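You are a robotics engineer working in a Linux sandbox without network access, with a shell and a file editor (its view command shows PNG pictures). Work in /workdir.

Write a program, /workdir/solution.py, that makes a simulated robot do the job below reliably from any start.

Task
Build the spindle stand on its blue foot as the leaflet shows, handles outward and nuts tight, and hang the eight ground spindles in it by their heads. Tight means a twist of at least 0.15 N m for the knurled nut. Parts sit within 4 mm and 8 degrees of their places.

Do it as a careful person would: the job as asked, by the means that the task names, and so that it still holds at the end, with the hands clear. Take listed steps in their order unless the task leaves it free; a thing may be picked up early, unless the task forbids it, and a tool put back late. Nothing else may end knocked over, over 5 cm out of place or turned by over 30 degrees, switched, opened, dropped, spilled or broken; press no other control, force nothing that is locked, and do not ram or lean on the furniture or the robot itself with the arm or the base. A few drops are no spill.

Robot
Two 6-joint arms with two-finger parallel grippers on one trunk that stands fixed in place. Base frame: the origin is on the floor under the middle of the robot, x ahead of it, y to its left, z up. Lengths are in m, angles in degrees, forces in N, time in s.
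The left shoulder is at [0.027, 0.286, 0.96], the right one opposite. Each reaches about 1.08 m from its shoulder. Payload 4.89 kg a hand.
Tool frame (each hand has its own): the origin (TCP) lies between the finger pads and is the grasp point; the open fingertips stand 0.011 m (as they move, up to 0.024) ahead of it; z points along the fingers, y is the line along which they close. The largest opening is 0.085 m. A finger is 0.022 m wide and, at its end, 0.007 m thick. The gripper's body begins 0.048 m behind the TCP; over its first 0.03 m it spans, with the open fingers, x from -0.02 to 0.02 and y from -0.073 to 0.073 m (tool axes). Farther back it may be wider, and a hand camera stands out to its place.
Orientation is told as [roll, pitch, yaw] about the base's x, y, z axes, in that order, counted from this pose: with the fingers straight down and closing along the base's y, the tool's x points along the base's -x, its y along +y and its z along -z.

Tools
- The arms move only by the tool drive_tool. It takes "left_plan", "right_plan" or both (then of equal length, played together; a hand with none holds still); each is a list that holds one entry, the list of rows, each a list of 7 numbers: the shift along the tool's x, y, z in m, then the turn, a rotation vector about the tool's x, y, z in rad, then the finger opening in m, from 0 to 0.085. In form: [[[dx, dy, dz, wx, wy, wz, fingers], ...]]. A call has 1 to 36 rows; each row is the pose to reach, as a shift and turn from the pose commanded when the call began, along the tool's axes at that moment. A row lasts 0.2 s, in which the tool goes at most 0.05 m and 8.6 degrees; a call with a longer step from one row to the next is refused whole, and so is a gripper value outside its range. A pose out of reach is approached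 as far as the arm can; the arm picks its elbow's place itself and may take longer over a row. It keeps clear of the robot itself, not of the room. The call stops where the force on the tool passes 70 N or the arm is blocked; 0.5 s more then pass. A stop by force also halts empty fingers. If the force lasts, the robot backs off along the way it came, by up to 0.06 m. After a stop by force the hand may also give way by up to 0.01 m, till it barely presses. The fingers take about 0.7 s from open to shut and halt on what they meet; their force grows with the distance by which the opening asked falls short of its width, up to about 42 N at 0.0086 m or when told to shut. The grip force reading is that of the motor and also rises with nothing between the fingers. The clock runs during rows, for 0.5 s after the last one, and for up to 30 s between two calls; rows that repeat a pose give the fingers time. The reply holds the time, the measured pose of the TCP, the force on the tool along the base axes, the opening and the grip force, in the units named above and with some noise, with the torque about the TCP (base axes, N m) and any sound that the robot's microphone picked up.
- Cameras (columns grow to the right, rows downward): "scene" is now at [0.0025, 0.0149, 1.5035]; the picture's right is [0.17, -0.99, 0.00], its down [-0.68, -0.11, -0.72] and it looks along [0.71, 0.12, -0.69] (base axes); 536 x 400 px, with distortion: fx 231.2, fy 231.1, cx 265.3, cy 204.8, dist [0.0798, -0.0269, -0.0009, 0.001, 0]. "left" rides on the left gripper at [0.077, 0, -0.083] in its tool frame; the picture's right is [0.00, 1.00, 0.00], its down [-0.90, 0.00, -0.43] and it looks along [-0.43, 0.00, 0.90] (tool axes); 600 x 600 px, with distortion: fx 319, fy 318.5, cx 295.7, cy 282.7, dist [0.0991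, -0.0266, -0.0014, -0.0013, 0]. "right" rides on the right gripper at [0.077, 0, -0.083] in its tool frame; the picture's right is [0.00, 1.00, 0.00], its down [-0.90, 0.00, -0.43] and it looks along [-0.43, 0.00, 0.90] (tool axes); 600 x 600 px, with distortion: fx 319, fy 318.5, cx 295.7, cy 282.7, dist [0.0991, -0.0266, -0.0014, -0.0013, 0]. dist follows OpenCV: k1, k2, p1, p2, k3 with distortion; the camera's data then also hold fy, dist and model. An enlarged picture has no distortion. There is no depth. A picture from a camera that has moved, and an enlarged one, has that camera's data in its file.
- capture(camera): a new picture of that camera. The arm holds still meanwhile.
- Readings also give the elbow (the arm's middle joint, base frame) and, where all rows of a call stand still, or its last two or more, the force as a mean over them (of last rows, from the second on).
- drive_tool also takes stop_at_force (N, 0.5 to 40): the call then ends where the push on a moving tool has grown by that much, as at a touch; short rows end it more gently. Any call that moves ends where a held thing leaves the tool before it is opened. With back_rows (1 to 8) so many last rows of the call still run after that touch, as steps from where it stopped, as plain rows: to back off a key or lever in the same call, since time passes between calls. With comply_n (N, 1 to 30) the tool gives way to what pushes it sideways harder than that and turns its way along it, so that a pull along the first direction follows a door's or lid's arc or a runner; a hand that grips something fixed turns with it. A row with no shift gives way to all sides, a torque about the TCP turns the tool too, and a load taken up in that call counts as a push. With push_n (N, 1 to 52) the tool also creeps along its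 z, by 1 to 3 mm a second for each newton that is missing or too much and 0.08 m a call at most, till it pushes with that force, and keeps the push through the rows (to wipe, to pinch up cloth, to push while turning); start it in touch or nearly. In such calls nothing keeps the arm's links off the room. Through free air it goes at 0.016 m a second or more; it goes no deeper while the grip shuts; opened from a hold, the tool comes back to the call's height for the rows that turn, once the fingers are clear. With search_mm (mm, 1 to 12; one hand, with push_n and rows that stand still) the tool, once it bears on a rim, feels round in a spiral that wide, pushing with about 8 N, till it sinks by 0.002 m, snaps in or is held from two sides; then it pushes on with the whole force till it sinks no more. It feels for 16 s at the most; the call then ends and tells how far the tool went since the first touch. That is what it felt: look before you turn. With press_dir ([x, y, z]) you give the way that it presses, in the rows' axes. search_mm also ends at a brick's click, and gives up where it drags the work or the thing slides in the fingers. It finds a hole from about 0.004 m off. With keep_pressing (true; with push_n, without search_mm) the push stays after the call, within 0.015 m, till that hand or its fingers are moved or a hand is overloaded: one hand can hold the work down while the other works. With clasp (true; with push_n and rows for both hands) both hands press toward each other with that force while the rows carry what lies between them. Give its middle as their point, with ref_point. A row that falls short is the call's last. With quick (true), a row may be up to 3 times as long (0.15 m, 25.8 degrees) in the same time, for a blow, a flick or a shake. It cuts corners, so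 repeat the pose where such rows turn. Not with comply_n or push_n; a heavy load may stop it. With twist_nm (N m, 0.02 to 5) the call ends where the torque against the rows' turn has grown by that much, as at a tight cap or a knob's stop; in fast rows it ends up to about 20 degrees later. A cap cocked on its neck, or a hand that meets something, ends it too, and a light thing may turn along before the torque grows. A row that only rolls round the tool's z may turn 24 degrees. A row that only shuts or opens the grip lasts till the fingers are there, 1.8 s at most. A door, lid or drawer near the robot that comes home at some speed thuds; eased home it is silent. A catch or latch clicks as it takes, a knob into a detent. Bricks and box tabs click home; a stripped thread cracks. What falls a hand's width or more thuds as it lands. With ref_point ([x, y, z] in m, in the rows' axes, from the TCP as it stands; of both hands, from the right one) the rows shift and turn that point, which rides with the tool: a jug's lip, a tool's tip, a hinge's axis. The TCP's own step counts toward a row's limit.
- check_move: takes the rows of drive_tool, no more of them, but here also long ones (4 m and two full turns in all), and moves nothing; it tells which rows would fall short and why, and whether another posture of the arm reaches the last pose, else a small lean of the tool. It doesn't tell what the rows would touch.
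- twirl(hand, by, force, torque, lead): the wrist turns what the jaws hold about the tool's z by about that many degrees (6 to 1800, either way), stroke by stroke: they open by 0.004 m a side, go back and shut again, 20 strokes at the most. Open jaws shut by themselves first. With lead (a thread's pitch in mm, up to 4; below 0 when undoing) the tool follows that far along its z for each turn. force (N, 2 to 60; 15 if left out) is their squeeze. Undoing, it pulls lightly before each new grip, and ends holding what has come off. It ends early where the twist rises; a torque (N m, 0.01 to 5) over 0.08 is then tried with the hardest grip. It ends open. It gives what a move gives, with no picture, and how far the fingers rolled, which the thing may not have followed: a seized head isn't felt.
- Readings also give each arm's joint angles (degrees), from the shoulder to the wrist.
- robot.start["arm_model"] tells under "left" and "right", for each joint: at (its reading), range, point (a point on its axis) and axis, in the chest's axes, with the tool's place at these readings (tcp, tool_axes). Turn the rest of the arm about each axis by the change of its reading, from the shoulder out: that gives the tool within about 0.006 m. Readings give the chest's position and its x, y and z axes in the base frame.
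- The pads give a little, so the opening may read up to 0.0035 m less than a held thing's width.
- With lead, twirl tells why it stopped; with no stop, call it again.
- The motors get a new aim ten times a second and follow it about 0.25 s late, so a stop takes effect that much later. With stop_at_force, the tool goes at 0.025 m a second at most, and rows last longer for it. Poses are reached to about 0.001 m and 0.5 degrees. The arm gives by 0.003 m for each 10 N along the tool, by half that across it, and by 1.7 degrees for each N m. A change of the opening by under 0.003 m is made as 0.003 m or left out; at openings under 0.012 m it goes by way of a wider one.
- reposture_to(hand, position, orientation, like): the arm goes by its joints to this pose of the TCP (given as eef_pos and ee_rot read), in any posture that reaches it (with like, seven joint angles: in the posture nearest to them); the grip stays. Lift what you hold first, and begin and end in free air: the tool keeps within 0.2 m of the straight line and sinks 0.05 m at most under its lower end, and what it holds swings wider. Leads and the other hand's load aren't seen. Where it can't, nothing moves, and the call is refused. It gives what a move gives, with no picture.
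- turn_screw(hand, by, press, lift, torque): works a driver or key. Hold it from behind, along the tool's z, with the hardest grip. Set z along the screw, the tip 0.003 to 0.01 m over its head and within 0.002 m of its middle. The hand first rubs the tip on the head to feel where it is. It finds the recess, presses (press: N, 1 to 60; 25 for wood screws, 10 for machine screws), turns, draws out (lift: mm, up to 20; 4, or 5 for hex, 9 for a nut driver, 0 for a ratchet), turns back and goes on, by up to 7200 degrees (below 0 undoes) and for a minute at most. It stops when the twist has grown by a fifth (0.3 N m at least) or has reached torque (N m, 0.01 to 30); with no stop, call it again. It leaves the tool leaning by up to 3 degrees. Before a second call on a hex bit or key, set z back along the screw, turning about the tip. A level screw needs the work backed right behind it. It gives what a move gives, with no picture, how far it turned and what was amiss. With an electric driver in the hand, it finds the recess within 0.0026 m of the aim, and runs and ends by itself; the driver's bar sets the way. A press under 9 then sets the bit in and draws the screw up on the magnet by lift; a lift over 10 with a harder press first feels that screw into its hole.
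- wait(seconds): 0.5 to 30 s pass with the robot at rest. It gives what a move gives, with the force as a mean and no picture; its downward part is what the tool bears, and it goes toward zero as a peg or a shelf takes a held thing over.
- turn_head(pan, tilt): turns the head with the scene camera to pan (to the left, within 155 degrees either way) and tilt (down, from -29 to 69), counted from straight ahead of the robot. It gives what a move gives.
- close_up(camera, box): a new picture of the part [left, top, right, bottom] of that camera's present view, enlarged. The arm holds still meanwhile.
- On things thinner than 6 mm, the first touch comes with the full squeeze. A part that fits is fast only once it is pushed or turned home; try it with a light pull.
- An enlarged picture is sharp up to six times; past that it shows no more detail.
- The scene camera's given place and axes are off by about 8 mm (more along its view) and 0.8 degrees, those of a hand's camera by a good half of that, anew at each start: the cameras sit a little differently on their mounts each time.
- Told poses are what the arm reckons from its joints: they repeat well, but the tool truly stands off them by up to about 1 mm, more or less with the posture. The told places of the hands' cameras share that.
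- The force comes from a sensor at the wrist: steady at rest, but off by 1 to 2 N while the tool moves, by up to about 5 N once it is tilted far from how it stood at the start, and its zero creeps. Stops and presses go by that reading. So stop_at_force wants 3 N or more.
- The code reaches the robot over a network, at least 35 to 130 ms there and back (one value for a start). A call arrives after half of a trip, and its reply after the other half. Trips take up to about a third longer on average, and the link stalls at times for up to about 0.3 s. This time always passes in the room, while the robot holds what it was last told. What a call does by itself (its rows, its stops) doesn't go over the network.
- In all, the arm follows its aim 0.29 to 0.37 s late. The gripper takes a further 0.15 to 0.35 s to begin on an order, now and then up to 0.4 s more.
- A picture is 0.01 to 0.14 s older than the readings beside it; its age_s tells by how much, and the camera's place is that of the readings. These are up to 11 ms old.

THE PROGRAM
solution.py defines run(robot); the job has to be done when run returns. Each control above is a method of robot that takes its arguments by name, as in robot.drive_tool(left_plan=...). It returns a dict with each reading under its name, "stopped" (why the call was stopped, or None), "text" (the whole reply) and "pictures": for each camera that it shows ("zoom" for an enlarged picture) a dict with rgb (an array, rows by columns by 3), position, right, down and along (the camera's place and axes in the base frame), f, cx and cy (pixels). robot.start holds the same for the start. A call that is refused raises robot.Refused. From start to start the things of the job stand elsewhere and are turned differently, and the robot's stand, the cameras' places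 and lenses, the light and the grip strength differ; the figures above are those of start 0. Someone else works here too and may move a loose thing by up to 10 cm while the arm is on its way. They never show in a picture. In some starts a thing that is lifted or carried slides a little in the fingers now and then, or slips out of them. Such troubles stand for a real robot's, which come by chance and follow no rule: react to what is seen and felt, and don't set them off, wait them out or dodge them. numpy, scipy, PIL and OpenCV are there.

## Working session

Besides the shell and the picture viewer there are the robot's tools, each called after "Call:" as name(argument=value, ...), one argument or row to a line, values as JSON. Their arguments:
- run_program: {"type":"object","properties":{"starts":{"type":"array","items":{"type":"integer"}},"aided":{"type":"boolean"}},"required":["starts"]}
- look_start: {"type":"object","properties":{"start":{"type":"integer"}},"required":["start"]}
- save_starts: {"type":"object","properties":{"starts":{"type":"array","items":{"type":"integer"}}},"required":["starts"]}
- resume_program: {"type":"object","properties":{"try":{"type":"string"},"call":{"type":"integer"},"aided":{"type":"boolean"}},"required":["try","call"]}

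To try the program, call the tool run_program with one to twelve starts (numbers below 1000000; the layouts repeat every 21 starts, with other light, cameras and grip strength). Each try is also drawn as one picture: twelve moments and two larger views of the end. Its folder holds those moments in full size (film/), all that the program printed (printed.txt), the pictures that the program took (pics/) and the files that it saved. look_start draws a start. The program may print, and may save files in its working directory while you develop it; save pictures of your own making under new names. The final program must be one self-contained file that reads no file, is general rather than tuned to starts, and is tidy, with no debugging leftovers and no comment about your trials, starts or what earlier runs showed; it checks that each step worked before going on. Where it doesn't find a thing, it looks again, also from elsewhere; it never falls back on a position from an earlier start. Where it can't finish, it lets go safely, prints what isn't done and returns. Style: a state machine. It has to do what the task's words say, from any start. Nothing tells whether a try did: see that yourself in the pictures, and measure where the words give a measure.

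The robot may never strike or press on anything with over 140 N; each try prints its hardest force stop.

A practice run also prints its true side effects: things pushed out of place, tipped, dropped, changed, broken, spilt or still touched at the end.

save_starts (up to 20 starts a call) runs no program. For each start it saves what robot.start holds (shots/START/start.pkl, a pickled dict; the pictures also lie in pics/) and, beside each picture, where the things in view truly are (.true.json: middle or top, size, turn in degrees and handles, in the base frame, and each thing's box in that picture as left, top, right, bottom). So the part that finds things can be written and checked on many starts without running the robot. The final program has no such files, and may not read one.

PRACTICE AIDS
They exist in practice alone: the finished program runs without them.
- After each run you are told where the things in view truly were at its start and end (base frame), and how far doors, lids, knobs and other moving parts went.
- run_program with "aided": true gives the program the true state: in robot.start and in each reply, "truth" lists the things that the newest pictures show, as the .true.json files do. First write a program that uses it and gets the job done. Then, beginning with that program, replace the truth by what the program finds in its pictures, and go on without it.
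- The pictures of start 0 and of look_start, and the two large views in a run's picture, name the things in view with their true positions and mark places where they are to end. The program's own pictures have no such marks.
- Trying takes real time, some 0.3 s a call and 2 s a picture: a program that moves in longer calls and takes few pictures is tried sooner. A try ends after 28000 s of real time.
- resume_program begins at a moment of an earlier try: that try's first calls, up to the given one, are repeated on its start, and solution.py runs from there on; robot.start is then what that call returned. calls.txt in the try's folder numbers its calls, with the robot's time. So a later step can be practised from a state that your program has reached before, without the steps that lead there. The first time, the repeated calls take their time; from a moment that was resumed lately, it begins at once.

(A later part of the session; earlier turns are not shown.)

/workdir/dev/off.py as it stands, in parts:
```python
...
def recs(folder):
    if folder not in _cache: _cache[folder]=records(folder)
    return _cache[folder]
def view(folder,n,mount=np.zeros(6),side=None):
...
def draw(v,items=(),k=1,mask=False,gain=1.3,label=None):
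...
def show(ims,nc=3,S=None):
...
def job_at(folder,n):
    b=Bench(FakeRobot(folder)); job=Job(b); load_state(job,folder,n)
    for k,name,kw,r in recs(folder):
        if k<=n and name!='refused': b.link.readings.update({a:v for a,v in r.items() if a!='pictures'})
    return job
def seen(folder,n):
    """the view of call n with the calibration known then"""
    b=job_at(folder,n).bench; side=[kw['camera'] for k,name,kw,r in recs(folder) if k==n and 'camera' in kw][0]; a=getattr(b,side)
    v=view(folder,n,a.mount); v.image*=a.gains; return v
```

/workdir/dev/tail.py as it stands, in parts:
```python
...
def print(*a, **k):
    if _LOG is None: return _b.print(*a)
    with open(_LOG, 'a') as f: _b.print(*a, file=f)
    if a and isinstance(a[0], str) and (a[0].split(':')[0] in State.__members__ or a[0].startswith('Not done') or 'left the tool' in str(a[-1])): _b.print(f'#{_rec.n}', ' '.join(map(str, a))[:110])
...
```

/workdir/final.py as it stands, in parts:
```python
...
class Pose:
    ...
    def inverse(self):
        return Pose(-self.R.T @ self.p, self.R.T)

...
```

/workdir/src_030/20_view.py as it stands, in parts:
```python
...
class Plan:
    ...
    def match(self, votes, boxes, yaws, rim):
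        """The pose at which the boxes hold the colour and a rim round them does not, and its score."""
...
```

```bash
cd /workdir && cat src/40_parts.py; sed -n 1,267p src/30_arm.py
```

```text
# ---------------------------------------------------------------- the parts

# The stand's frame lies level with the tops of the foot's sockets, x along the foot.
FOOT_HEIGHT, TRAY_FLOOR, BOARD_HEIGHT, SOCKET_DEPTH = 0.034, 0.004, 0.010, 0.030
FOOT_RELIEF = [(0.0, 0.0, 0.125, 0.08, TRAY_FLOOR), *((x, 0.0, 0.002, 0.08, 0.014) for x in (-0.123, 0.123)),
               *((0.0, y, 0.125, 0.002, 0.014) for y in (-0.078, 0.078))]
CORNERS = np.array([[x, y, 0] for y in (0.05, -0.05) for x in (-0.095, 0.095)])
HOLES = np.array([[x, y, 0] for y in (0.022, -0.022) for x in (-0.054, -0.018, 0.018, 0.054)])
LEG_SIDE, LEG_BAR, LEG_LENGTH = 0.012, 0.130, 0.160
PLATE_THICKNESS, BAR_WIDTH, BAR_HEIGHT = 0.006, 0.018, 0.010
PLATE_TOP = LEG_BAR - SOCKET_DEPTH + PLATE_THICKNESS
HANDLE_TOP, HANDLE_ENDS = PLATE_TOP + BAR_HEIGHT, (1, -1)
STUD_TIP = LEG_LENGTH - SOCKET_DEPTH
SHANK, SPINDLE_LENGTH, SHANK_WIDTH, HEAD_WIDTH = 0.112, 0.140, 0.008, 0.012

# The rack's frame lies on its board, in the middle of the row of legs, x toward the spindles.
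RACK_BOARD = [(0.05, 0.0, 0.155, 0.135)]
BLOCK_HEIGHT = 0.022
RACK_RELIEF = [(0.0, 0.0, 0.015, 0.116, BLOCK_HEIGHT), *((x, 0.0, 0.0045, 0.128, 0.0235) for x in (0.07, 0.154)),
               *((-0.07, y, 0.003, 0.003, 0.012) for y in (0.09, 0.03, -0.03, -0.09))]
LEG_SLOTS = [Pose([0, y, 0]) for y in (0.09, 0.03, -0.03, -0.09)]
SPINDLE_SLOTS = [Pose([0.05, y, 0.022], about(Y, 90)) for y in np.arange(-3.5, 4) * 0.032]

# The frame of the plate's board lies on the bench, under the middle of the two rails.
RAIL_HEIGHT = 0.032
RAILS_RELIEF = [(0.0, -0.075, 0.135, 0.155, BOARD_HEIGHT), *((0.0, y, 0.055, 0.005, RAIL_HEIGHT) for y in (-0.036, 0.036))]

FOOT_BOXES = [(0.0, 0.0, 0.125, 0.08)]
HANDLE_BOXES = [(0.0, 0.0, 0.009, 0.062), (0.0335, 0.0, 0.004, 0.03),
                (0.02, 0.03, 0.012, 0.004), (0.02, -0.03, 0.012, 0.004)]


def socket_shape(eye, centre=np.zeros(3), count=8):
    return joined([rectangle(centre, 0.0062, 0.0062, count, 1), rectangle(centre, 0.012, 0.012, count)])


def leg_place(corner):
    return Pose(CORNERS[corner] - SOCKET_DEPTH * Z)


def spindle_place(hole):
    return Pose(HOLES[hole] + (PLATE_TOP - SHANK) * Z)


def foot_with(legs):
    """A shape of the foot's sockets, with legs in some of them."""
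    def shape(eye):
        return joined([*(socket_shape(eye, corner, 5) for k, corner in enumerate(CORNERS) if k not in legs),
                       *(rectangle(CORNERS[k], 0.012, 0.012, 5) for k in legs),
                       *(leg_shape(leg_place(k).inverse()(eye)).placed(leg_place(k)) for k in legs)])
    return shape


def foot_outline(legs):
    """A shape of the foot's rim and sockets, with legs in some of them."""
    return lambda eye: joined([foot_with(legs)(eye), rectangle(-0.02 * Z, 0.125, 0.08, 12)])


def leg_shape(eye):
    """A leg's upper part; its frame lies at its lower end, z toward the stud."""
    return joined([bar_outline(eye, 0.0058, 0.035, LEG_BAR, 16), rectangle(LEG_BAR * Z, 0.0058, 0.0058, 3),
                   rod_outline(eye, 0.003, LEG_BAR + 0.004, LEG_LENGTH - 0.004, 5)])


def spindle_shape(eye):
    """A spindle's frame lies at its tip, z toward the head."""
    return joined([rod_outline(eye, 0.004, 0.003, SHANK - 0.003, 16),
                   rod_outline(eye, 0.006, SHANK + 0.002, SPINDLE_LENGTH - 0.002, 6),
                   end_outline(eye, 0.003, 0.0, -1), end_outline(eye, 0.0055, SPINDLE_LENGTH, 1)])


def end_outline(eye, radius, z, side):
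    """The arc that bounds a cylinder's upper (side 1) or lower (side -1) end, as seen from `eye`."""
    facing = (eye[2] - z) * side > 0
    middle = heading(eye) + (180 if facing else 0)
    angles = np.radians(middle + np.linspace(-50, 50, 5))
    out = np.c_[np.cos(angles), np.sin(angles), np.zeros(5)]
    sight = unit(z * Z - eye)
    return Edges(z * Z + radius * out, np.cross(Z, out), unit(side * Z - side * sight[2] * sight))


def rack_shape(eye):
    parts = [(leg_shape, slot) for slot in LEG_SLOTS] + [(spindle_shape, slot) for slot in SPINDLE_SLOTS]
    return joined([shape(slot.inverse()(eye)).placed(slot) for shape, slot in parts])


def block_shape(eye):
    """The rack's block, once the legs are out of it."""
    return joined([rectangle(BLOCK_HEIGHT * Z, 0.0145, 0.1147, 8),
                   *(rectangle(slot(BLOCK_HEIGHT * Z), 0.0065, 0.0065, 4, 1) for slot in LEG_SLOTS)])


def hole_shape(eye):
    return circle(np.zeros(3), 0.0045, 24)


def slab_side(eye, middle, run, out, depth):
    """The outline of one side of a slab: its lower edge if that side shows from the eye, else its upper one."""
    middle = middle - (depth - 0.0003 if (eye - middle) @ out > 0 else 0.0003) * Z
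    return segment(middle - run, middle + run, out, 12)


def plate_with(handles, spindles):
    """A shape of the plate with some handles and spindles; its frame lies in the middle of its upper face."""
    def shape(eye):
        parts = [slab_side(eye, 0.064 * out, 0.08 * X, out, PLATE_THICKNESS) for out in (Y, -Y)]
        parts += [slab_side(eye, 0.086 * end * X + BAR_HEIGHT * Z, 0.035 * Y, -end * X, BAR_HEIGHT) if end in handles
                  else slab_side(eye, 0.108 * end * X, 0.05 * Y, end * X, PLATE_THICKNESS) for end in HANDLE_ENDS]
        parts += [circle(hole + (SPINDLE_LENGTH - SHANK) * Z, 0.0015, 6, 1) if k in spindles else circle(hole, 0.0045, 12)
                  for k, hole in enumerate(HOLES)]
        return joined(parts)
    return shape


def plate_shape(eye):
    return joined([*(circle(hole, 0.0045, 12) for hole in HOLES), *(circle(corner, 0.00375, 10) for corner in CORNERS),
                   rectangle(np.zeros(3), 0.108, 0.064, 10)])


def handle_shape(eye):
    """A handle's frame lies in the middle of its bar's upper face, x toward the loop."""
    loop = Pose([0.0335, 0, -0.005], about(X, 90))
    return joined([circle(0.05 * Y, 0.0038, 16), circle(-0.05 * Y, 0.0038, 16),
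                   segment([-0.009, -0.062, 0], [-0.009, 0.062, 0], -X, 14),
                   segment([0.009, -0.062, 0], [0.009, 0.062, 0], X, 14),
                   *(segment([-0.009, y, 0], [0.009, y, 0], y * Y, 4) for y in (-0.062, 0.062)),
                   rod_outline(loop.inverse()(eye), 0.004, -0.02, 0.02, 6).placed(loop)])


def rod_points(length):
    return np.linspace(0, length, 9)[:, None] * Z


def box_corners(half_x, half_y, low, high):
    return np.array(list(product((-half_x, half_x), (-half_y, half_y), (low, high))))


def find_flat(views, test, boxes, centre, half, cell, yaws, rim):
    """The best place for a flat thing of one colour, and a score up to 1."""
    plan = Plan(centre, half, cell)
    return plan.match(plan.votes(views, test), boxes, yaws, rim)


def follow(views, shape, pose, reach, turn, spread):
    """Look for a shape near a pose; returns its fitted pose and how well the pictures bear it out."""
    if reach > 0.003:
        pose = scan(views, shape, pose, reach, turn)
    pose = refine(views, shape, pose, spread)
    return pose, agreement(views, shape, pose)


def best_fit(views, shape, guesses, spread):
    """The best of the fits of a shape that begin at some rough poses, and how well the pictures bear it out."""
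    best = (None, 0.0)
    for guess in guesses:
        if guess is not None and best[1] < 0.8:
            pose = refine(views, shape, guess, spread, (0.0035, 0.002, 0.0012, 0.0008))
            best = max(best, (pose, agreement(views, shape, pose)), key=lambda fit: fit[1])
            note("  fit", shape.__name__, pose.p, pose.yaw, pose.tilt, agreement(views, shape, pose))
    return best


def calibrate(views, poses, shape):
    """A camera's mount, from views of one thing that was fitted in each alone; and the misfit left."""
    traces, models = [], []
    for view, pose in zip(views, poses):
        models.append(seen_from(view, shape, pose))
        traces.append(Trace(view, models[-1].placed(pose), 0.0008, 1))
    start = Pose(poses[0].p, about(Z, poses[0].yaw))

    def misses(x):
        for view in views:
            view.correct(x[:6])
        return np.concatenate([trace.misses(displaced(start, x[6:])(model.points))
                               for trace, model in zip(traces, models)])

    spread = np.r_[leeway(0.006, 0.006, 0.008, 0.7, 0.7, 0.7), leeway(0.02, 0.02, 0.02, 0.1, 0.1, 3)]
    x = robust_solve(misses, robust_solve(misses, np.zeros(12), spread), spread)
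    left = np.abs(misses(x))
    return x[:6], displaced(start, x[6:]), float(np.percentile(left[np.isfinite(left)], 80))

# ---------------------------------------------------------------- arms

ROW_SHIFT, ROW_TURN, MOST_ROWS, RESTING_ROWS = 0.045, 8.0, 36, 2
FULL_OPEN = 0.085
USUAL_BENCH = 0.74
MOVING_JOINTS = [0, 1, 3, 4, 5, 6]
JOINT_MARGINS, WRIST_BEND = np.radians([5, 5, 14, 3, 5, 6]), np.radians([22, 138])
CAMERA, WRIST, LINK_RADIUS = np.array([0.077, 0.0, -0.083]), np.array([0.0, 0.0, -0.242]), 0.055
NO_LOAD = np.zeros((0, 3))


def fingertip_lead(width):
    """How far the fingertips stand ahead of the TCP at this opening."""
    return float(np.interp(width, [0, 0.02, 0.04, 0.06, 0.085], [0.024, 0.0237, 0.0218, 0.0182, 0.011]))


def hand_balls(width):
    """Centres (tool frame) and radii of points and balls that outline the hand and its camera."""
    half, lead = width / 2, fingertip_lead(width)
    pad = [(half + out, lead - back) for out, backs in ((0, (0, 0.004, 0.008, 0.014, 0.02)), (0.0035, [0]), (0.007, [0]),
                                                        (0.01, [0.003]), (0.013, (0.006, 0.01, 0.014, 0.019, 0.025, 0.038)))
           for back in backs]
    lever = [(half + 0.031, lead - 0.046), ((half + 0.098) / 2, (lead - 0.124) / 2), (0.068, -0.078)]
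    link = [(half + 0.008, lead - 0.04), (0.024, -0.048), (0.04, -0.07)]
    points = [(x, side * y, z) for side in (-1, 1)
              for outline, run in ((pad, np.linspace(-0.011, 0.011, 7)), (lever, (-0.012, 0, 0.012)), (link, (-0.02, 0.02)))
              for y, z in outline for x in run]
    points += [(x, y, z) for x, z in ((0.064, -0.088), (0.085, -0.08), (0.097, -0.108), (-0.057, -0.08), (-0.057, -0.125))
               for y in (-0.028, -0.01, 0.01, 0.028)]
    body = [(0, 0, z) for z in np.arange(-0.115, -0.27, -0.025)]
    return np.array(points + body), np.array([0.0] * len(points) + [0.042] * len(body))


def thinned(poses, step):
    """As few of a dense run of poses as the limits of a row allow, without the first."""
    rows = poses[:1]
    for pose, following in zip(poses[1:], poses[2:]):
        if norm(following.p - rows[-1].p) > step or turn_between(following, rows[-1]) > ROW_TURN:
            rows.append(pose)
    return rows[1:] + poses[-1:]


def told_pose(readings, side):
    turn = Rotation.from_euler("xyz", readings[f"{side}_ee_rot"], degrees=True).as_matrix()
    return Pose(readings[f"{side}_eef_pos"], turn @ FINGERS_DOWN)


class Link:
    """The calls to the robot; keeps the newest of every reading."""

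    def __init__(self, robot):
        self.robot = robot
        self.readings = dict(robot.start)

    def call(self, name, **arguments):
        try:
            reply = getattr(self.robot, name)(**arguments)
        except self.robot.Refused as refusal:
            raise Setback(f"{name} was refused: {refusal}")
        self.readings.update(reply)
        return reply


class Arm:
    """One arm: its kinematics, its moves and its camera."""

    def __init__(self, link, side):
        self.link, self.side = link, side
        model = link.robot.start["arm_model"][side]
        chest = np.array(link.robot.start["chest position"])
        self.q0 = np.radians(model["at"])[MOVING_JOINTS]
        self.limits = np.radians(model["range"])[MOVING_JOINTS]
        self.easy = self.limits + np.outer(JOINT_MARGINS, [1, -1])
        self.easy[4] = WRIST_BEND
        self.points = np.array(model["point"])[MOVING_JOINTS] + chest
        self.axes = unit(np.array(model["axis"])[MOVING_JOINTS])
        self.tool0 = Pose(np.array(model["tcp"]) + chest,
                          Rotation.from_matrix(np.array(model["tool_axes"]).T).as_matrix())
        self.base = level(self.points[0])
        self.opening, self.load = FULL_OPEN, NO_LOAD
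        self.mount = np.zeros(6)
        self.gains = np.ones(3)
        self.top = USUAL_BENCH
        self.failed_grasps, self.last_grasp = [], None

    def reading(self, name):
        return np.array(self.link.readings[f"{self.side}_{name}"], float)

    @property
    def pose(self):
        return told_pose(self.link.readings, self.side)

    @property
    def joints(self):
        return np.radians(self.reading("joint angles"))[MOVING_JOINTS]

    @property
    def width(self):
        return float(self.reading("width"))

    def forward(self, q):
        """The tool's pose, and a point and the axis of each joint, at joint angles q."""
        frame, points, axes = Pose(np.zeros(3)), [], []
        for point, axis, change in zip(self.points, self.axes, q - self.q0):
            points.append(frame(point))
            axes.append(frame.R @ axis)
            turn = rotation(axis * change)
            frame = frame @ Pose(point - turn @ point, turn)
        return frame @ self.tool0, np.array(points), np.array(axes)

    def solve(self, goal, q):
        """Joint angles for a pose, followed on from q; None if it is out of reach."""
        q = q.copy()
        for _ in range(60):
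            tool, points, axes = self.forward(q)
            error = np.r_[goal.p - tool.p, 0.3 * cv2.Rodrigues(goal.R @ tool.R.T)[0].ravel()]
            if norm(error) < 2e-4:
                return q
            J = np.vstack([np.cross(axes, tool.p - points).T, 0.3 * axes.T])
            step = np.linalg.solve(J.T @ J + 1e-5 * np.eye(6), J.T @ error)
            q += step * min(1.0, 0.35 / np.abs(step).max())
            q[2] = max(q[2], self.limits[2, 0])
        return None

    def strain(self, q):
        """How far joint angles lie outside the range in which the arm moves freely."""
        return max(0.0, (self.easy[:, 0] - q).max(), (q - self.easy[:, 1]).max())

    def posture(self, goal):
        """Joint angles that reach a pose without strain, or None."""
        start = self.tool0.turned(swing(self.tool0.R[:, 2], goal.R[:, 2]))
        q = self.solve(Pose(goal.p, start.R), self.q0)
        q = None if q is None else self.solve(goal, q)
        if q is None:
            return None
        q[5] = wrap(q[5], 2 * np.pi)
        return None if self.strain(q) else q

    def links(self, q):
        """Points along the arm from its elbow to its wrist."""
        tool, points, _ = self.forward(q)
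        ends = [*points[2:5], tool(WRIST)]
        return np.vstack([np.linspace(a, b, count, endpoint=False) for a, b, count in zip(ends, ends[1:], (8, 3, 3))])

    def balls(self, postures):
        """For each posture, the centres of balls that outline the arm, its hand and its load; and their radii."""
        hand, radii = hand_balls(self.opening or self.width)
        centres = np.array([np.vstack([self.forward(q)[0](np.vstack([hand, self.load])), self.links(q)]) for q in postures])
        radii = np.r_[radii, np.full(len(self.load), 0.006)]
        return centres, np.r_[radii, np.full(centres.shape[1] - len(radii), LINK_RADIUS)]

    def reaches(self, *goals):
        return all(self.posture(goal) is not None for goal in goals)

    def failed_at(self, grasp):
        """Whether a grasp much like this one has been tried in vain."""
        return any(norm(grasp.p - old.p) < 0.008 and turn_between(grasp, old) < 14 for old in self.failed_grasps)

    def bearing(self, point):
        return heading(point - self.base)

    def plan(self, poses, origin):
        """Poses as the rows of a call, counted from `origin`."""
        back = origin.inverse()
        rows = [[float(v) for v in (*back(pose.p), *rotation_vector(back.R @ pose.R), self.opening)] for pose in poses]
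        return {f"{self.side}_plan": [rows]}

    def drive(self, poses, origin=None, **options):
        """Play poses in one call; returns why it was stopped, or None."""
        return self.link.call("drive_tool", **self.plan(poses, origin or self.pose), **options)["stopped"]

    def play(self, poses, checked=False, **options):
        """Play any number of poses, if so wished after the robot's own check; returns why they were stopped."""
        origin = self.pose
        while poses:
            turned = [turn_between(origin, pose) > 165 for pose in poses[:MOST_ROWS]]
            count = turned.index(True) if any(turned) else len(turned)
            if checked:
                verdict = self.link.call("check_move", **self.plan(poses[:count], origin))["text"]
                if "fall short" in verdict:
                    raise Setback(verdict)
            stopped = self.drive(poses[:count], origin, **options)
            if stopped:
                return stopped
            origin, poses = poses[count - 1], poses[count:]
        return None

    def fly(self, poses):
        """Play poses through free air and come to rest; a stop is a setback."""
        stopped = self.play(poses + poses[-1:] * RESTING_ROWS, checked=len(poses) > 4)
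        if stopped:
            raise Setback(f"the {self.side} arm was stopped: {stopped}")
        if norm(self.pose.p - poses[-1].p) > 0.012:
            raise Setback(f"the {self.side} arm fell short of its goal")

    def move(self, goal, step=ROW_SHIFT):
        """Go a short, straight way through free air."""
        start = self.pose
        turn = rotation_vector(goal.R @ start.R.T)
        count = int(max(1, np.ceil(norm(goal.p - start.p) / step), np.ceil(np.degrees(norm(turn)) / ROW_TURN)))
        self.fly([start.turned(turn * t).shifted((goal.p - start.p) * t) for t in np.arange(1, count + 1) / count])

    def shift(self, shift, step=0.02, **options):
        """Shift the commanded pose; returns whether the call was stopped."""
        origin = self.pose
        count = int(np.clip(np.ceil(norm(shift) / step), 1, MOST_ROWS - 1))
        poses = [origin.shifted(np.asarray(shift) * k / count) for k in range(1, count + 1)]
        return bool(self.drive(poses + poses[-1:], origin, **options))

    def settle(self, goal, point=(0, 0, 0), within=0.0006, askew=0.6, along=Z, tries=4):
        """Bring a point that rides with the tool to where the goal puts it, closely across `along`."""
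        for _ in range(tries):
            pose = self.pose
            error = goal(point) - pose(point)
            across = error - (error @ along) * along
            if turn_between(goal, pose) > askew or norm(error) > 0.002:
                self.move(goal, step=0.02)
            elif norm(across) > within:
                self.shift(0.7 * across)
            else:
                break

    def press(self, direction, push, rows=2, **options):
        """Press in place, in a direction of the base frame."""
        self.drive([self.pose] * rows, push_n=push, press_dir=[float(v) for v in self.pose.R.T @ direction], **options)

    def feel(self, push, radius):
        """Press down and feel round for a hole."""
        self.press(-Z, push, search_mm=1000 * radius)

    def grip(self, opening):
        """Open or shut the fingers in place; returns the width that they come to."""
        self.opening, self.load = opening, NO_LOAD
        self.drive([self.pose])
        return self.width

    def view(self, picture):
        return View(picture, self.mount, self.gains, self.pose, self.width)

    def look(self):
        return self.view(self.link.call("capture", camera=self.side)["pictures"][self.side])

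    def camera(self):
        """The geometry of the camera's present view, without taking a picture."""
        first = self.link.robot.start
        moved = self.pose @ told_pose(first, self.side).inverse()
        picture = dict(first["pictures"][self.side])
        picture.update({name: moved.R @ picture[name] for name in ("right", "down", "along")},
                       position=moved(picture["position"]))
        return self.view(picture)

    def look_at(self, points, margin=12):
        """An enlarged picture that shows these points."""
        camera = self.camera()
        pixels = camera.project(np.reshape(points, (-1, 3)))
        low, high = pixels.min(0) - margin, pixels.max(0) + margin
        size = np.array(camera.image.shape[1::-1])
        side = float(np.clip((high - low).max(), 100, size.min()))
        corner = np.clip((low + high - side) / 2, 0, size - side)
        box = [int(v) for v in (*corner, *(corner + side))]
        return self.view(self.link.call("close_up", camera=self.side, box=box)["pictures"]["zoom"])


def viewpoint(target, distance, axes, slant=12):
    """The tool's pose from which its camera sees a target, `slant` off the fingers' direction."""
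    return Pose(target - axes @ (distance * about(Y, -slant) @ Z + CAMERA), axes)
```

```bash
cd /workdir && for s in "113 721" "117 376" "123 423"; do set -- $s; echo "=== $1"; sed -n "/#$2 INJECTED/,\$p" runs/035_start$1/log.txt | grep -v "nut guess\|hangs\|rack by block\|stand by\|^#[0-9]* rack" | cut -c1-170 | head -42; done
```

```text
=== 113
#721 INJECTED left [0.7414 0.1813 0.953 ]
SET_NUT: injected drop
== #722 RECOVER t=1200 real=1196 cpu=79
#735 nut on stud [ 0.0115 -0.1187  0.5267] 0.4211
#735 nut on stud [ 0.0892  0.233  -0.8526] 0.5789
#737 nut on stud [-0.2698  0.6577  5.475 ] 0.8158
#737 nut on stud [ 0.0684 -0.1559 -0.0869] 0.6184
#737 review [0, 1, 2, 3] True [-1, 1] [0, 2] [0] []
== #737 TIGHTEN_NUT t=1221 real=1214 cpu=80
== #739 FIND_NUT t=1226 real=1218 cpu=80
#744 nuts [array([ 0.7475, -0.2212,  0.757 ])]
#747 nuts [array([ 0.7475, -0.2212,  0.757 ])]
#750 nuts [array([ 0.7475, -0.2212,  0.757 ])]
#759 nut [ 0.7484 -0.2247  0.7517] [-0.0454 -0.3116  0.9491] 18.3561 0.8766
== #759 TURN_NUT t=1256 real=1245 cpu=82
#759 plan 0.18 pick [ 0.0847  0.2168 -0.9725] 0.022 [-0.   -0.   20.01] place lean -5 [-0.0872  0.0003 -0.9962] [-0.046   0.06    0.0116] 1.0321 1
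#762 nut close [ 0.2304 -0.1509  0.1068] 0.9868
#771 set down [ 0.2375 -0.6375 -0.2493] [0.7 0.5 1.7]
== #773 FIND_NUT t=1290 real=1287 cpu=87
#782 nut [ 0.7194 -0.0192  0.7595] [-0.0335 -0.0415  0.9986] 3.0564 0.752
== #782 FETCH_NUT t=1306 real=1302 cpu=88
#787 nut close [2.1015 2.1484 0.    ] 0.9211
== #794 SET_NUT t=1326 real=1320 cpu=89
#799 nut in hand [-0.0318  0.1992 -0.0013]
#801 on stud [ 0.1059 -0.7567  5.201 ] [-0.5 -1.1  1.6]
== #801 TIGHTEN_NUT t=1336 real=1336 cpu=89
== #803 FIND_NUT t=1355 real=1377 cpu=89
#808 nuts []
#811 nuts []
#814 nuts []
#819 nuts [array([0.748 , 0.2077, 0.889 ]), array([0.7296, 0.1673, 0.889 ])]
#828 nut [0.7497 0.2038 0.8893] [-0.0269 -0.02    0.9994] 1.921 0.7021
== #828 FETCH_NUT t=1386 real=1403 cpu=91
#831 nut close [-0.3241  0.1929  0.    ] 1.0
#835 ARMED {'side': 'left', 'rows': 6}
== #835 SET_NUT t=1398 real=1415 cpu=91
#837 INJECTED left [0.741  0.2041 0.9543]
SET_NUT: injected drop
== #838 RECOVER t=1403 real=1420 cpu=91
#851 nut on stud [0.2639 0.2127 4.6263] 0.9342
#851 nut on stud [-0.1149  0.0737 -0.355 ] 0.3947
#853 nut on stud [-0.1612 -0.2984  5.169 ] 0.8684
=== 117
#376 INJECTED left [ 0.608  -0.0731  0.8899]
SET_NUT: injected drop
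== #377 RECOVER t=623 real=633 cpu=43
#390 nut on stud [-0.135  -0.2556  6.3238] 0.5789
#390 nut on stud [-0.0713 -0.0571  0.2555] 0.3947
#392 nut on stud [ 0.0105 -0.023   2.8934] 0.3733
#392 nut on stud [0.2659 0.1301 2.805 ] 0.6184
#392 review [0, 1, 2, 3] True [-1, 1] [2] [] []
== #392 TIGHTEN_NUT t=647 real=651 cpu=44
== #394 FIND_NUT t=652 real=654 cpu=44
#399 nuts [array([ 0.6462, -0.3185,  0.7574]), array([ 0.6342, -0.2465,  0.7574]), array([ 0.6062, -0.0765,  0.7574])]
#408 nut [ 0.6064 -0.0781  0.7599] [-0.0226 -0.0369  0.9991] 2.482 0.7886
== #408 FETCH_NUT t=677 real=676 cpu=45
#413 nut close [ 1.2208 -1.8922  0.    ] 0.9605
== #420 SET_NUT t=698 real=693 cpu=45
#426 nut in hand [0.3004 0.4623 0.0012]
#431 on stud [ 0.3032 -0.7749  4.8032] [ 1.2 -0.9  0.8]
== #431 TIGHTEN_NUT t=713 real=713 cpu=46
== #433 FIND_NUT t=733 real=749 cpu=46
#438 nuts [array([ 0.6448, -0.3185,  0.7574]), array([ 0.6348, -0.2465,  0.7574])]
#447 nut [ 0.6334 -0.2473  0.7596] [-0.0537 -0.0424  0.9977] 3.9228 0.7651
== #447 FETCH_NUT t=754 real=767 cpu=47
#452 nut close [4.3927 5.1046 0.    ] 0.3289
FETCH_NUT: the nut is no longer where it was
== #452 RECOVER t=765 real=775 cpu=47
#465 nut on stud [ 0.142   0.1631 12.4328] 0.5526
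#465 nut on stud [-0.1307  0.016   0.281 ] 0.4079
#467 nut on stud [ 0.4928 -0.1343  3.4966] 0.9079
#467 nut on stud [0.091  0.0404 2.9227] 0.5395
#470 nut on stud [-0.0099 -0.1212  3.1259] 0.5263
#470 nut on stud [-0.0859 -0.0347 11.4532] 0.5395
#472 nut on stud [ 0.1504 -0.2686  4.3752] 0.92
#472 nut on stud [ 0.0226 -0.0432  2.8477] 0.5921
#475 nut on stud [-0.123  -0.121   3.7368] 0.5526
#475 nut on stud [-0.0552 -0.0464  9.8713] 0.3289
#477 nut on stud [-0.1348  0.3579  5.7198] 0.9079
#477 nut on stud [-0.0081  0.1516 -0.6512] 0.4868
#477 review [0, 1, 2, 3] True [-1, 1] [0] [0] []
== #477 FIND_NUT t=805 real=807 cpu=49
#482 nuts [array([ 0.6466, -0.3183,  0.7574]), array([ 0.6066, -0.1843,  0.7574])]
#485 nuts [array([ 0.6466, -0.3183,  0.7574]), array([ 0.6066, -0.1843,  0.7574])]
#488 nuts [array([ 0.6466, -0.3183,  0.7574]), array([ 0.6066, -0.1843,  0.7574])]
=== 123
#423 INJECTED left [0.743  0.0654 0.954 ]
SET_NUT: injected drop
== #424 RECOVER t=654 real=697 cpu=47
#437 nut on stud [-0.0231  0.0369  2.4713] 0.4211
#437 nut on stud [0.0374 0.0798 5.4404] 0.3421
#439 nut on stud [-0.0137  0.0196  2.7036] 0.3026
#439 nut on stud [0.2596 0.0484 5.5249] 0.5263
#439 review [0, 1, 2, 3] True [-1, 1] [] [] []
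== #439 FIND_NUT t=674 real=713 cpu=48
#444 nuts [array([ 0.7603, -0.3116,  0.7569]), array([ 0.6723, -0.2036,  0.7569])]
#447 nuts [array([ 0.7603, -0.3116,  0.7569]), array([ 0.6723, -0.2036,  0.7569])]
#450 nuts [array([ 0.7603, -0.3116,  0.7569]), array([ 0.6723, -0.2036,  0.7569])]
#459 nut [ 0.6701 -0.2042  0.7597] [-0.049  -0.0261  0.9985] 3.1813 0.7664
== #459 FETCH_NUT t=701 real=734 cpu=50
#464 nut close [-0.605  -1.5198  0.    ] 0.9737
== #470 SET_NUT t=720 real=748 cpu=50
#476 nut in hand [-0.2415 -0.2403 -0.0001]
#481 on stud [-0.7711  0.7503  4.8009] [0.4 0.3 0.2]
== #481 TIGHTEN_NUT t=734 real=765 cpu=50
== #483 FIND_NUT t=754 real=802 cpu=50
#488 nuts [array([ 0.7604, -0.3129,  0.7569])]
#491 nuts [array([ 0.7604, -0.3129,  0.7569]), array([0.5504, 0.1111, 0.7569])]
#494 nuts [array([ 0.7604, -0.3129,  0.7569]), array([0.5504, 0.1111, 0.7569])]
FIND_NUT: the nut could not be made out
== #522 RECOVER t=815 real=851 cpu=53
#535 nut on stud [0.1117 0.1826 8.9539] 0.4474
#535 nut on stud [ 0.1157 -0.0641  3.1712] 0.4342
#537 nut on stud [-0.0396  0.138   3.5376] 0.8553
#537 nut on stud [0.0845 0.193  3.3505] 0.5789
#537 review [0, 1, 2, 3] True [-1, 1] [0] [0] []
== #537 FIND_NUT t=840 real=869 cpu=54
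#542 nuts [array([ 0.7604, -0.3132,  0.7569])]
#545 nuts [array([ 0.7604, -0.3132,  0.7569])]
#548 nuts [array([ 0.7604, -0.3132,  0.7569])]
#557 nut [ 0.7628 -0.3152  0.7497] [-0.0104 -0.0224  0.9997] 1.415 0.7422
== #557 TURN_NUT t=866 real=892 cpu=55
#557 plan 0.15 pick [ 0.0104 -0.     -0.9999] 0.022 [-4.    0.   17.51] place lean 0 [ 0.  0. -1.] [-0.046   0.06    0.0117] 1.2842 1
#560 nut close [0.1263 0.2036 0.1272] 0.9211
#569 set down [-0.3176  0.1549 -1.226 ] [0.7 0.1 1.6]
== #571 FIND_NUT t=894 real=923 cpu=58
#580 nut [ 0.723  -0.1096  0.7601] [-0.0246 -0.0099  0.9996] 1.5195 0.7943
== #580 FETCH_NUT t=910 real=937 cpu=59
```

```bash
cd /workdir && grep -n "def is_brass" -A8 src/20_view.py; grep -n "def is_green" -A6 src/20_view.py; grep -n "def tints" -A6 src/20_view.py; grep -n "def is_yellow" -A6 src/20_view.py; grep -n "def is_wood" -A6 src/20_view.py; cat > /tmp/a.py <<'EOF'
exec(open('dev/off.py').read())
import re
# all 'could not be made out' spots
ims=[]
for f in sorted(glob.glob('runs/03[05]_start*')):
    f=f.split('/')[1]; L=open(f'runs/{f}/log.txt').read().split('\n')
    last=None
    for i,l in enumerate(L):
        m=re.match(r'== #(\d+) FIND_NUT',l)
        if m: n0=int(m[1])
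        if 'could not be made out' in l:
            n=int(re.match(r'== #(\d+)',L[i+1])[1]); b=job_at(f,n).bench
            p=b.false_nuts[-1].p
            print(f,n0,n,np.round(p,3),'stand',np.round(b.stand.inverse()(p)*1e3),'rack',np.round(b.rack.inverse()(p)*1e3))
            zs=[k for k,name,kw,r in recs(f) if name=='close_up' and n0<k<=n]
            ims.append(draw(view(f,zs[1]),label=f'{f[-3:]} {n}'))
show(ims,6,260)
EOF
python3 /tmp/a.py
```

```text
349:def is_brass(rgb):
350-    red, blue, _ = tints(rgb)
351-    return (blue < -0.75) & (blue + 0.8 * red < -0.55)
352-
353-
354-def is_wood(rgb):
355-    red, blue, _ = tints(rgb)
356-    return (red > 0.11) & (red - blue > 0.45) & ~is_yellow(rgb)
357-
339:def is_green(rgb):
340-    red, blue, _ = tints(rgb)
341-    return (red < -0.3) & (blue < -0.1)
342-
343-
344-def is_yellow(rgb):
345-    red, blue, _ = tints(rgb)
328:def tints(rgb):
329-    """Red and blue against green (logarithms), and the brightness."""
330-    rgb = rgb.astype(np.float32) + 4
331-    return np.log(rgb[..., 0] / rgb[..., 1]), np.log(rgb[..., 2] / rgb[..., 1]), rgb.mean(-1)
332-
333-
334-def is_blue(rgb):
344:def is_yellow(rgb):
345-    red, blue, _ = tints(rgb)
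346-    return (blue < -0.5) & (blue + 1.2 * red < -0.36) & (red > -0.12)
347-
348-
349-def is_brass(rgb):
350-    red, blue, _ = tints(rgb)
354:def is_wood(rgb):
355-    red, blue, _ = tints(rgb)
356-    return (red > 0.11) & (red - blue > 0.45) & ~is_yellow(rgb)
357-
358-
359-def patch_of(view, test, bridge=1, near=None):
360-    """The largest patch of a colour in a picture, or that nearest to a place; gaps of `bridge` pixels don't part it."""Traceback (most recent call last):
  File "/tmp/a.py", line 12, in <module>
    n=int(re.match(r'== #(\d+)',L[i+1])[1]); b=job_at(f,n).bench
          ~~~~~~~~~~~~~~~~~~~~~~~~~~~~~^^^
TypeError: 'NoneType' object is not subscriptable
```

View /workdir/pics/m.png

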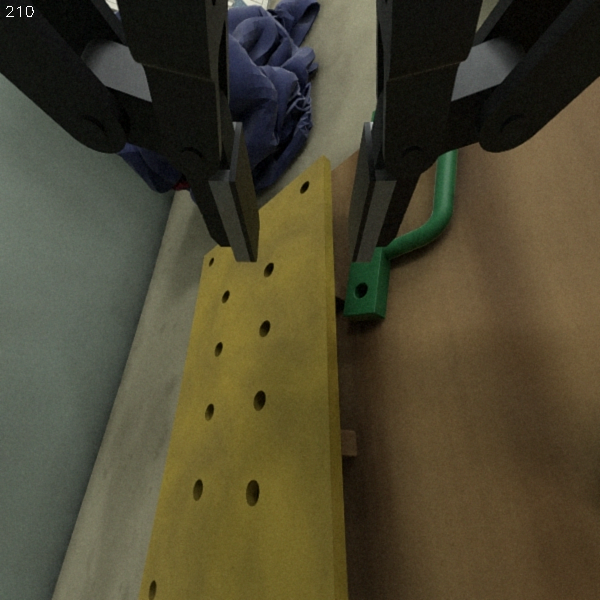

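```bash
cd /workdir && cat > /tmp/a.py <<'EOF'
exec(open('dev/off.py').read())
import re
ims=[]
for f in sorted(glob.glob('runs/03[05]_start*')):
    f=f.split('/')[1]; L=open(f'runs/{f}/log.txt').read().split('\n')
    last=None
    for i,l in enumerate(L):
        m=re.match(r'== #(\d+) FIND_NUT',l)
        if m: n0=int(m[1])
        if l.startswith('FIND_NUT: the nut could not be made out'):
            n=int(re.match(r'== #(\d+)',L[i+1])[1]); b=job_at(f,n).bench
            p=b.false_nuts[-1].p
            print(f,n0,n,np.round(p,3),'stand',np.round(b.stand.inverse()(p)*1e3),'rack',np.round(b.rack.inverse()(p)*1e3))
            zs=[k for k,name,kw,r in recs(f) if name=='close_up' and n0<k<=n]
            ims.append(draw(view(f,zs[1]),label=f'{f[-3:]} {n}'))
show(ims,6,260)
EOF
python3 /tmp/a.py
```

```text
030_start107 508 544 [0.575 0.138 0.757] stand [  25. -166.  -16.] rack [-232.  271.    9.]
030_start107 559 629 [0.587 0.462 0.757] stand [-299. -155.  -16.] rack [-233.  599.    9.]
030_start107 644 700 [0.601 0.001 0.757] stand [ 162. -140.  -16.] rack [-197.  134.    9.]
030_start107 713 783 [0.609 0.394 0.757] stand [-231. -133.  -16.] rack [-208.  532.    9.]
030_start107 798 868 [0.589 0.39  0.757] stand [-227. -153.  -16.] rack [-228.  527.    9.]
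030_start107 949 1019 [0.611 0.394 0.757] stand [-231. -131.  -16.] rack [-206.  533.    9.]
030_start107 1034 1090 [0.6   0.    0.757] stand [ 163. -140.  -16.] rack [-197.  134.    9.]
035_start112 546 585 [0.552 0.158 0.757] stand [  19. -192.  -16.] rack [-186.  300.    7.]Traceback (most recent call last):
  File "/tmp/a.py", line 11, in <module>
    n=int(re.match(r'== #(\d+)',L[i+1])[1]); b=job_at(f,n).bench
          ~~~~~~~~~~~~~~~~~~~~~~~~~~~~~^^^
TypeError: 'NoneType' object is not subscriptable
```

```bash
cd /workdir && sed -i "s/if l.startswith('FIND_NUT: the nut could not be made out'):/if l.startswith('FIND_NUT: the nut could not be made out') and L[i+1].startswith('== #'):/" /tmp/a.py && python3 /tmp/a.py
```

```text
030_start107 508 544 [0.575 0.138 0.757] stand [  25. -166.  -16.] rack [-232.  271.    9.]
030_start107 559 629 [0.587 0.462 0.757] stand [-299. -155.  -16.] rack [-233.  599.    9.]
030_start107 644 700 [0.601 0.001 0.757] stand [ 162. -140.  -16.] rack [-197.  134.    9.]
030_start107 713 783 [0.609 0.394 0.757] stand [-231. -133.  -16.] rack [-208.  532.    9.]
030_start107 798 868 [0.589 0.39  0.757] stand [-227. -153.  -16.] rack [-228.  527.    9.]
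030_start107 949 1019 [0.611 0.394 0.757] stand [-231. -131.  -16.] rack [-206.  533.    9.]
030_start107 1034 1090 [0.6   0.    0.757] stand [ 163. -140.  -16.] rack [-197.  134.    9.]
035_start112 546 585 [0.552 0.158 0.757] stand [  19. -192.  -16.] rack [-186.  300.    7.]
035_start115 440 459 [0.765 0.043 0.757] stand [ 96. 110. -16.] rack [ 95. 232.   7.]
035_start115 561 594 [0.441 0.097 0.757] stand [  40. -214.  -16.] rack [-230.  270.    7.]
035_start115 890 931 [ 0.714 -0.061  0.757] stand [201.  58. -16.] rack [ 50. 126.   7.]
035_start116 424 440 [0.821 0.113 0.757] stand [164.  81. -16.] rack [ 59. 143.   7.]
035_start116 453 489 [0.563 0.248 0.757] stand [  25. -175.  -16.] rack [-198.  279.    7.]
035_start116 704 743 [0.548 0.233 0.757] stand [  40. -190.  -16.] rack [-214.  265.    7.]
035_start118 455 491 [0.563 0.192 0.756] stand [  62. -184.  -16.] rack [-205.  271.    7.]
035_start120 399 429 [0.525 0.236 0.756] stand [   3. -193.  -16.] rack [-210.  271.    7.]
035_start120 707 737 [0.519 0.257 0.756] stand [ -19. -197.  -16.] rack [-216.  292.    7.]
035_start121 441 477 [0.566 0.146 0.757] stand [  32. -177.  -16.] rack [-242.  252.    8.]
035_start123 483 522 [0.55  0.111 0.757] stand [  12. -192.  -16.] rack [-207.  289.    8.]
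035_start123 945 979 [0.744 0.049 0.757] stand [ 85.  -1. -16.] rack [-16. 218.   8.]
```

View /workdir/pics/m.png

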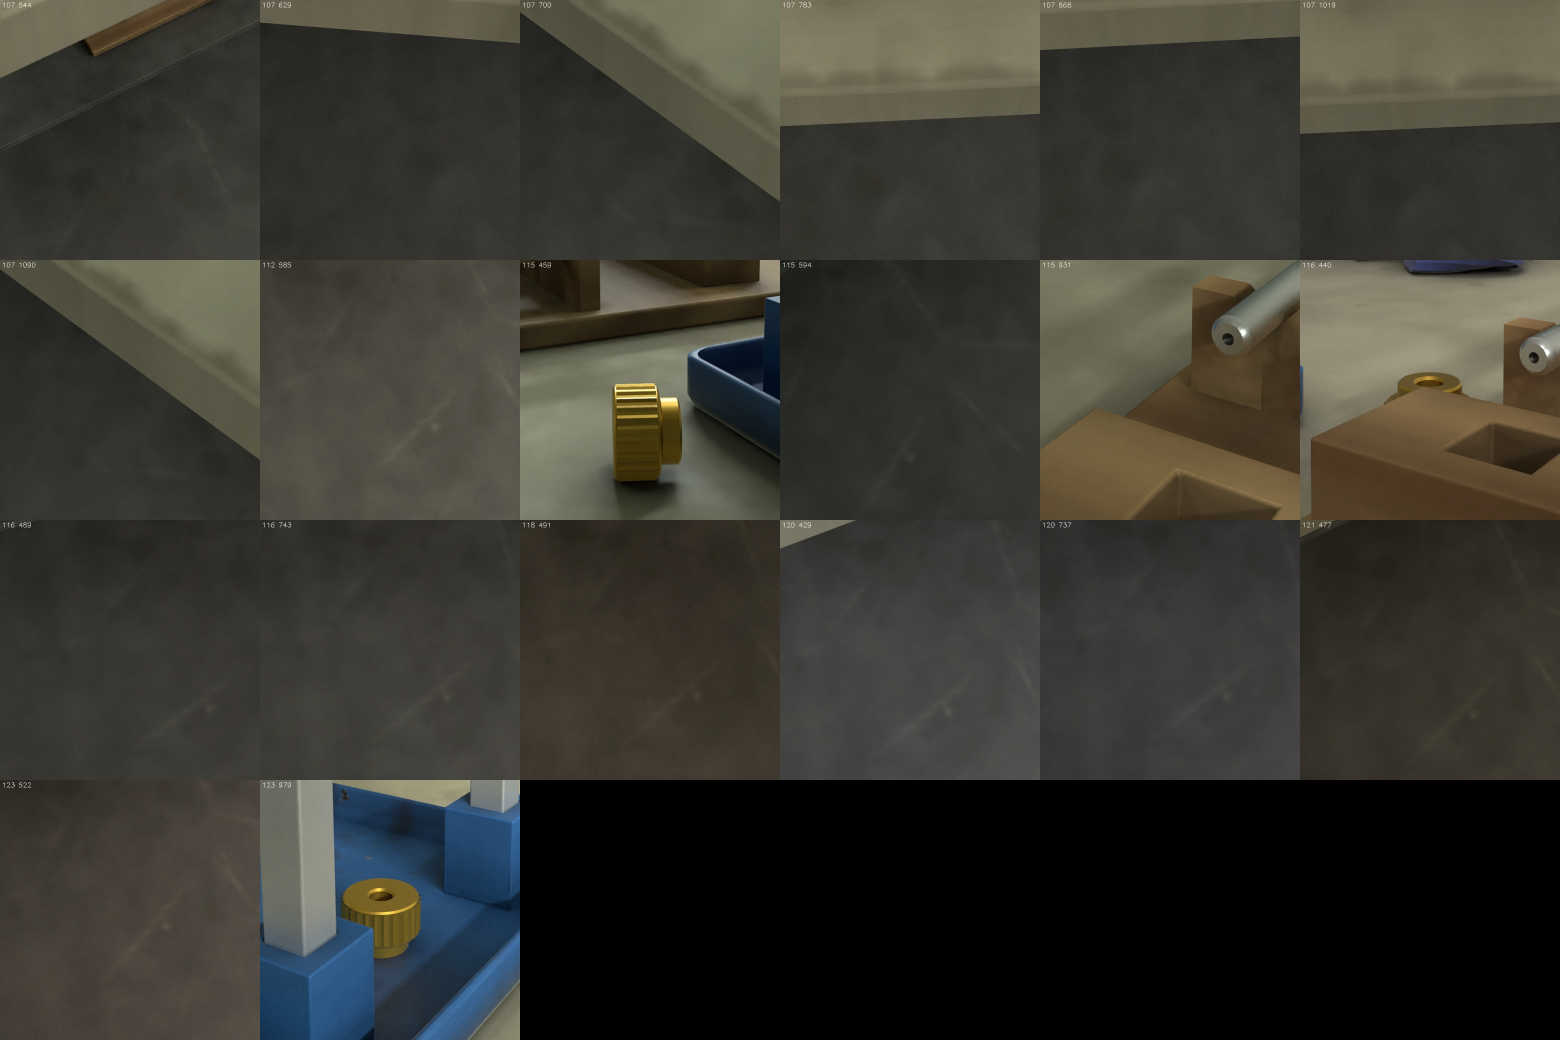

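```bash
cd /workdir && cat > /tmp/a.py <<'EOF'
exec(open('dev/off.py').read())
ims=[]
for f,n,p in (('035_start112',554,[0.552,0.158,0.757]),('035_start120',407,[0.525,0.236,0.756]),('030_start107',516,[0.575,0.138,0.757])):
    ks=[k for k,name,kw,r in recs(f) if name=='capture' and abs(k-n)<=2]
    v=seen(f,ks[0]); ims.append(draw(v,[np.array([p])],label=f'{f} {ks[0]}'))
for f,a,b in (('035_start115',440,459),('035_start116',424,440),('035_start123',945,979)):
    zs=[k for k,name,kw,r in recs(f) if name=='close_up' and a<k<=b]
    print(f,zs)
show(ims,3,520)
EOF
python3 /tmp/a.py; for s in "115 440 459" "116 424 440" "123 945 979"; do set -- $s; sed -n "/== #$2 FIND_NUT/,/== #$3/p" runs/035_start$1/log.txt | cut -c1-170 | head -30; done
```

```text
035_start115 [456, 459]
035_start116 [432, 435, 437, 440]
035_start123 [959, 962, 965, 970, 973, 976, 979]
== #440 FIND_NUT t=697 real=707 cpu=48
#445 rack by block [-1.6196 -0.0688  0.    ] 0.1074 0.6667
#445 nuts [array([ 0.5709, -0.3067,  0.7574]), array([ 0.5529, -0.2047,  0.7574]), array([0.7649, 0.0433, 0.7574])]
#448 rack by block [1.1587 2.3709 0.    ] -0.0581 0.7812
#448 nuts [array([ 0.5709, -0.3067,  0.7574]), array([ 0.5529, -0.2047,  0.7574]), array([0.7649, 0.0433, 0.7574])]
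#451 rack by block [ 0.6367 -2.7172  0.    ] -0.0081 0.7604
#451 nuts [array([ 0.5709, -0.3067,  0.7574]), array([ 0.5529, -0.2047,  0.7574]), array([0.7649, 0.0433, 0.7574])]
FIND_NUT: the nut could not be made out
== #459 RECOVER t=723 real=728 cpu=49
== #424 FIND_NUT t=700 real=683 cpu=60
#429 rack by block [ 0.4853 -0.269   0.    ] 0.0002 0.6875
#429 nuts [array([0.8209, 0.1127, 0.7568]), array([ 0.6649, -0.0313,  0.7568]), array([ 0.6489, -0.0773,  0.7568]), array([ 0.6409, -0.1493,  0.7568])]
#437     nut guess [-0.182  -0.8921 -0.4135] 0.57 -> [-0.1832 -0.8932 -0.4107] 0.35 -0.09
#437     nut guess [ 0.7364  0.5346 -0.4145] 0.59 -> [ 0.7212  0.5405 -0.4333] 0.19 -0.09
#437     nut guess [-0.3804 -0.0496 -0.9235] 0.6 -> [-0.4086 -0.0169 -0.9126] 0.1 0.04
#437     nut guess [-0.4114 -0.434   0.8015] 0.61 -> [-0.4385 -0.4152  0.7971] 0.61 -0.11
#437     nut guess [ 0.4189  0.4055 -0.8125] 0.61 -> [ 0.4437  0.42   -0.7917] 0.38 -0.07
#437     nut guess [-0.7413 -0.5687  0.3565] 0.62 -> [-0.7274 -0.5837  0.3608] 0.5 -0.15
#440     nut guess [-0.3141 -0.8182 -0.4815] 0.56 -> [-0.3093 -0.8175 -0.4857] 0.27 -0.05
#440     nut guess [-0.0666 -0.0808 -0.9945] 0.56 -> [ 0.0012  0.0012 -1.    ] 0.0 0.42
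#440     nut guess [ 0.5193  0.8487 -0.1005] 0.57 -> [ 0.5297  0.8461 -0.06  ] 0.2 0.02
#440     nut guess [-0.5022 -0.8626  0.0605] 0.58 -> [-0.5264 -0.8502  0.0098] 0.56 -0.07
#440     nut guess [-0.2358  0.4155 -0.8785] 0.59 -> [-0.2428  0.4033 -0.8823] 0.34 -0.02
#440     nut guess [-0.4114 -0.434   0.8015] 0.6 -> [-0.4314 -0.426   0.7953] 0.67 -0.12
FIND_NUT: the nut could not be made out
== #440 RECOVER t=722 real=700 cpu=61
== #945 FIND_NUT t=1510 real=1535 cpu=95
#950 rack by block [-1.9336  0.4355  0.    ] -0.0622 0.7708
#950 nuts [array([0.7441, 0.0489, 0.7569])]
#953 rack by block [1.1616 1.3819 0.    ] 0.0623 0.875
#953 nuts [array([0.7441, 0.0489, 0.7569])]
#956 rack by block [ 0.8731 -1.7007  0.    ] -0.0247 0.7083
#956 nuts [array([0.7441, 0.0489, 0.7569])]
#965     nut guess [-0.198   0.9651 -0.1715] 0.76 -> [-0.1521  0.974  -0.1679] 0.12 0.13
#965     nut guess [0.4086 0.3582 0.8395] 0.76 -> [0.3986 0.3611 0.8431] 0.0 -0.04
#965     nut guess [-0.1721  0.3586  0.9175] 0.77 -> [-0.1584  0.3615  0.9188] 0.43 -0.22
#965     nut guess [ 0.0586 -0.9952 -0.0785] 0.78 -> [ 0.0301 -0.9986 -0.0438] 0.42 0.06
#965     nut guess [-0.6309 -0.61    0.4795] 0.78 -> [-0.5899 -0.6047  0.5351] 0.57 -0.1
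#965     nut guess [-0.3227 -0.1679 -0.9315] 0.79 -> [-0.3016 -0.1375 -0.9435] 0.0 -0.02
#970     nut guess [-0.0433 -0.9986  0.0315] 0.8 -> [-0.021  -0.9998 -0.0012] 0.49 0.04
#970     nut guess [-0.2596 -0.3357 -0.9055] 0.8 -> [-0.2795 -0.3166 -0.9064] 0.0 -0.01
#970     nut guess [-0.8542  0.4483 -0.2635] 0.82 -> [-0.8614  0.4441 -0.2464] 0.33 0.04
#970     nut guess [ 0.7374 -0.4388 -0.5135] 0.82 -> [ 0.7572 -0.4215 -0.499 ] 0.35 -0.02
#970     nut guess [-0.0933 -0.0165  0.9955] 0.82 -> [-0.0205 -0.0271  0.9994] 0.07 0.38
#970     nut guess [0.4086 0.3582 0.8395] 0.82 -> [0.406  0.3617 0.8393] 0.0 -0.09
#973     nut guess [-0.0433 -0.9986  0.0315] 0.76 -> [-0.0571 -0.9979  0.0297] 0.5 0.01
#973     nut guess [-0.2312 -0.2528 -0.9395] 0.76 -> [-0.225  -0.2351 -0.9456] 0.0 -0.02
#973     nut guess [ 0.6819 -0.5408 -0.4925] 0.78 -> [ 0.6811 -0.5394 -0.4952] 0.32 0.02
#973     nut guess [-0.0933 -0.0165  0.9955] 0.79 -> [-0.021  -0.0066  0.9998] 0.06 0.41
#973     nut guess [ 0.7344  0.4144 -0.5375] 0.79 -> [ 0.7286  0.3939 -0.5604] 0.28 -0.05
#973     nut guess [ 0.6505 -0.4861  0.5835] 0.79 -> [ 0.6572 -0.5004  0.5636] 0.29 -0.05
#976     nut guess [-0.2312 -0.2528 -0.9395] 0.78 -> [-0.1873 -0.2242 -0.9564] 0.0 0.01
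#976     nut guess [-0.0433 -0.9986  0.0315] 0.79 -> [-0.0581 -0.9978  0.0326] 0.57 -0.03
#976     nut guess [ 0.8809 -0.3114 -0.3565] 0.8 -> [ 0.8738 -0.3244 -0.3623] 0.27 0.03
#976     nut guess [-0.8487  0.525  -0.0645] 0.81 -> [-0.858   0.5077 -0.0779] 0.27 0.07
#976     nut guess [-0.43    0.2282 -0.8735] 0.81 -> [-0.411   0.2473 -0.8775] 0.02 -0.04
```

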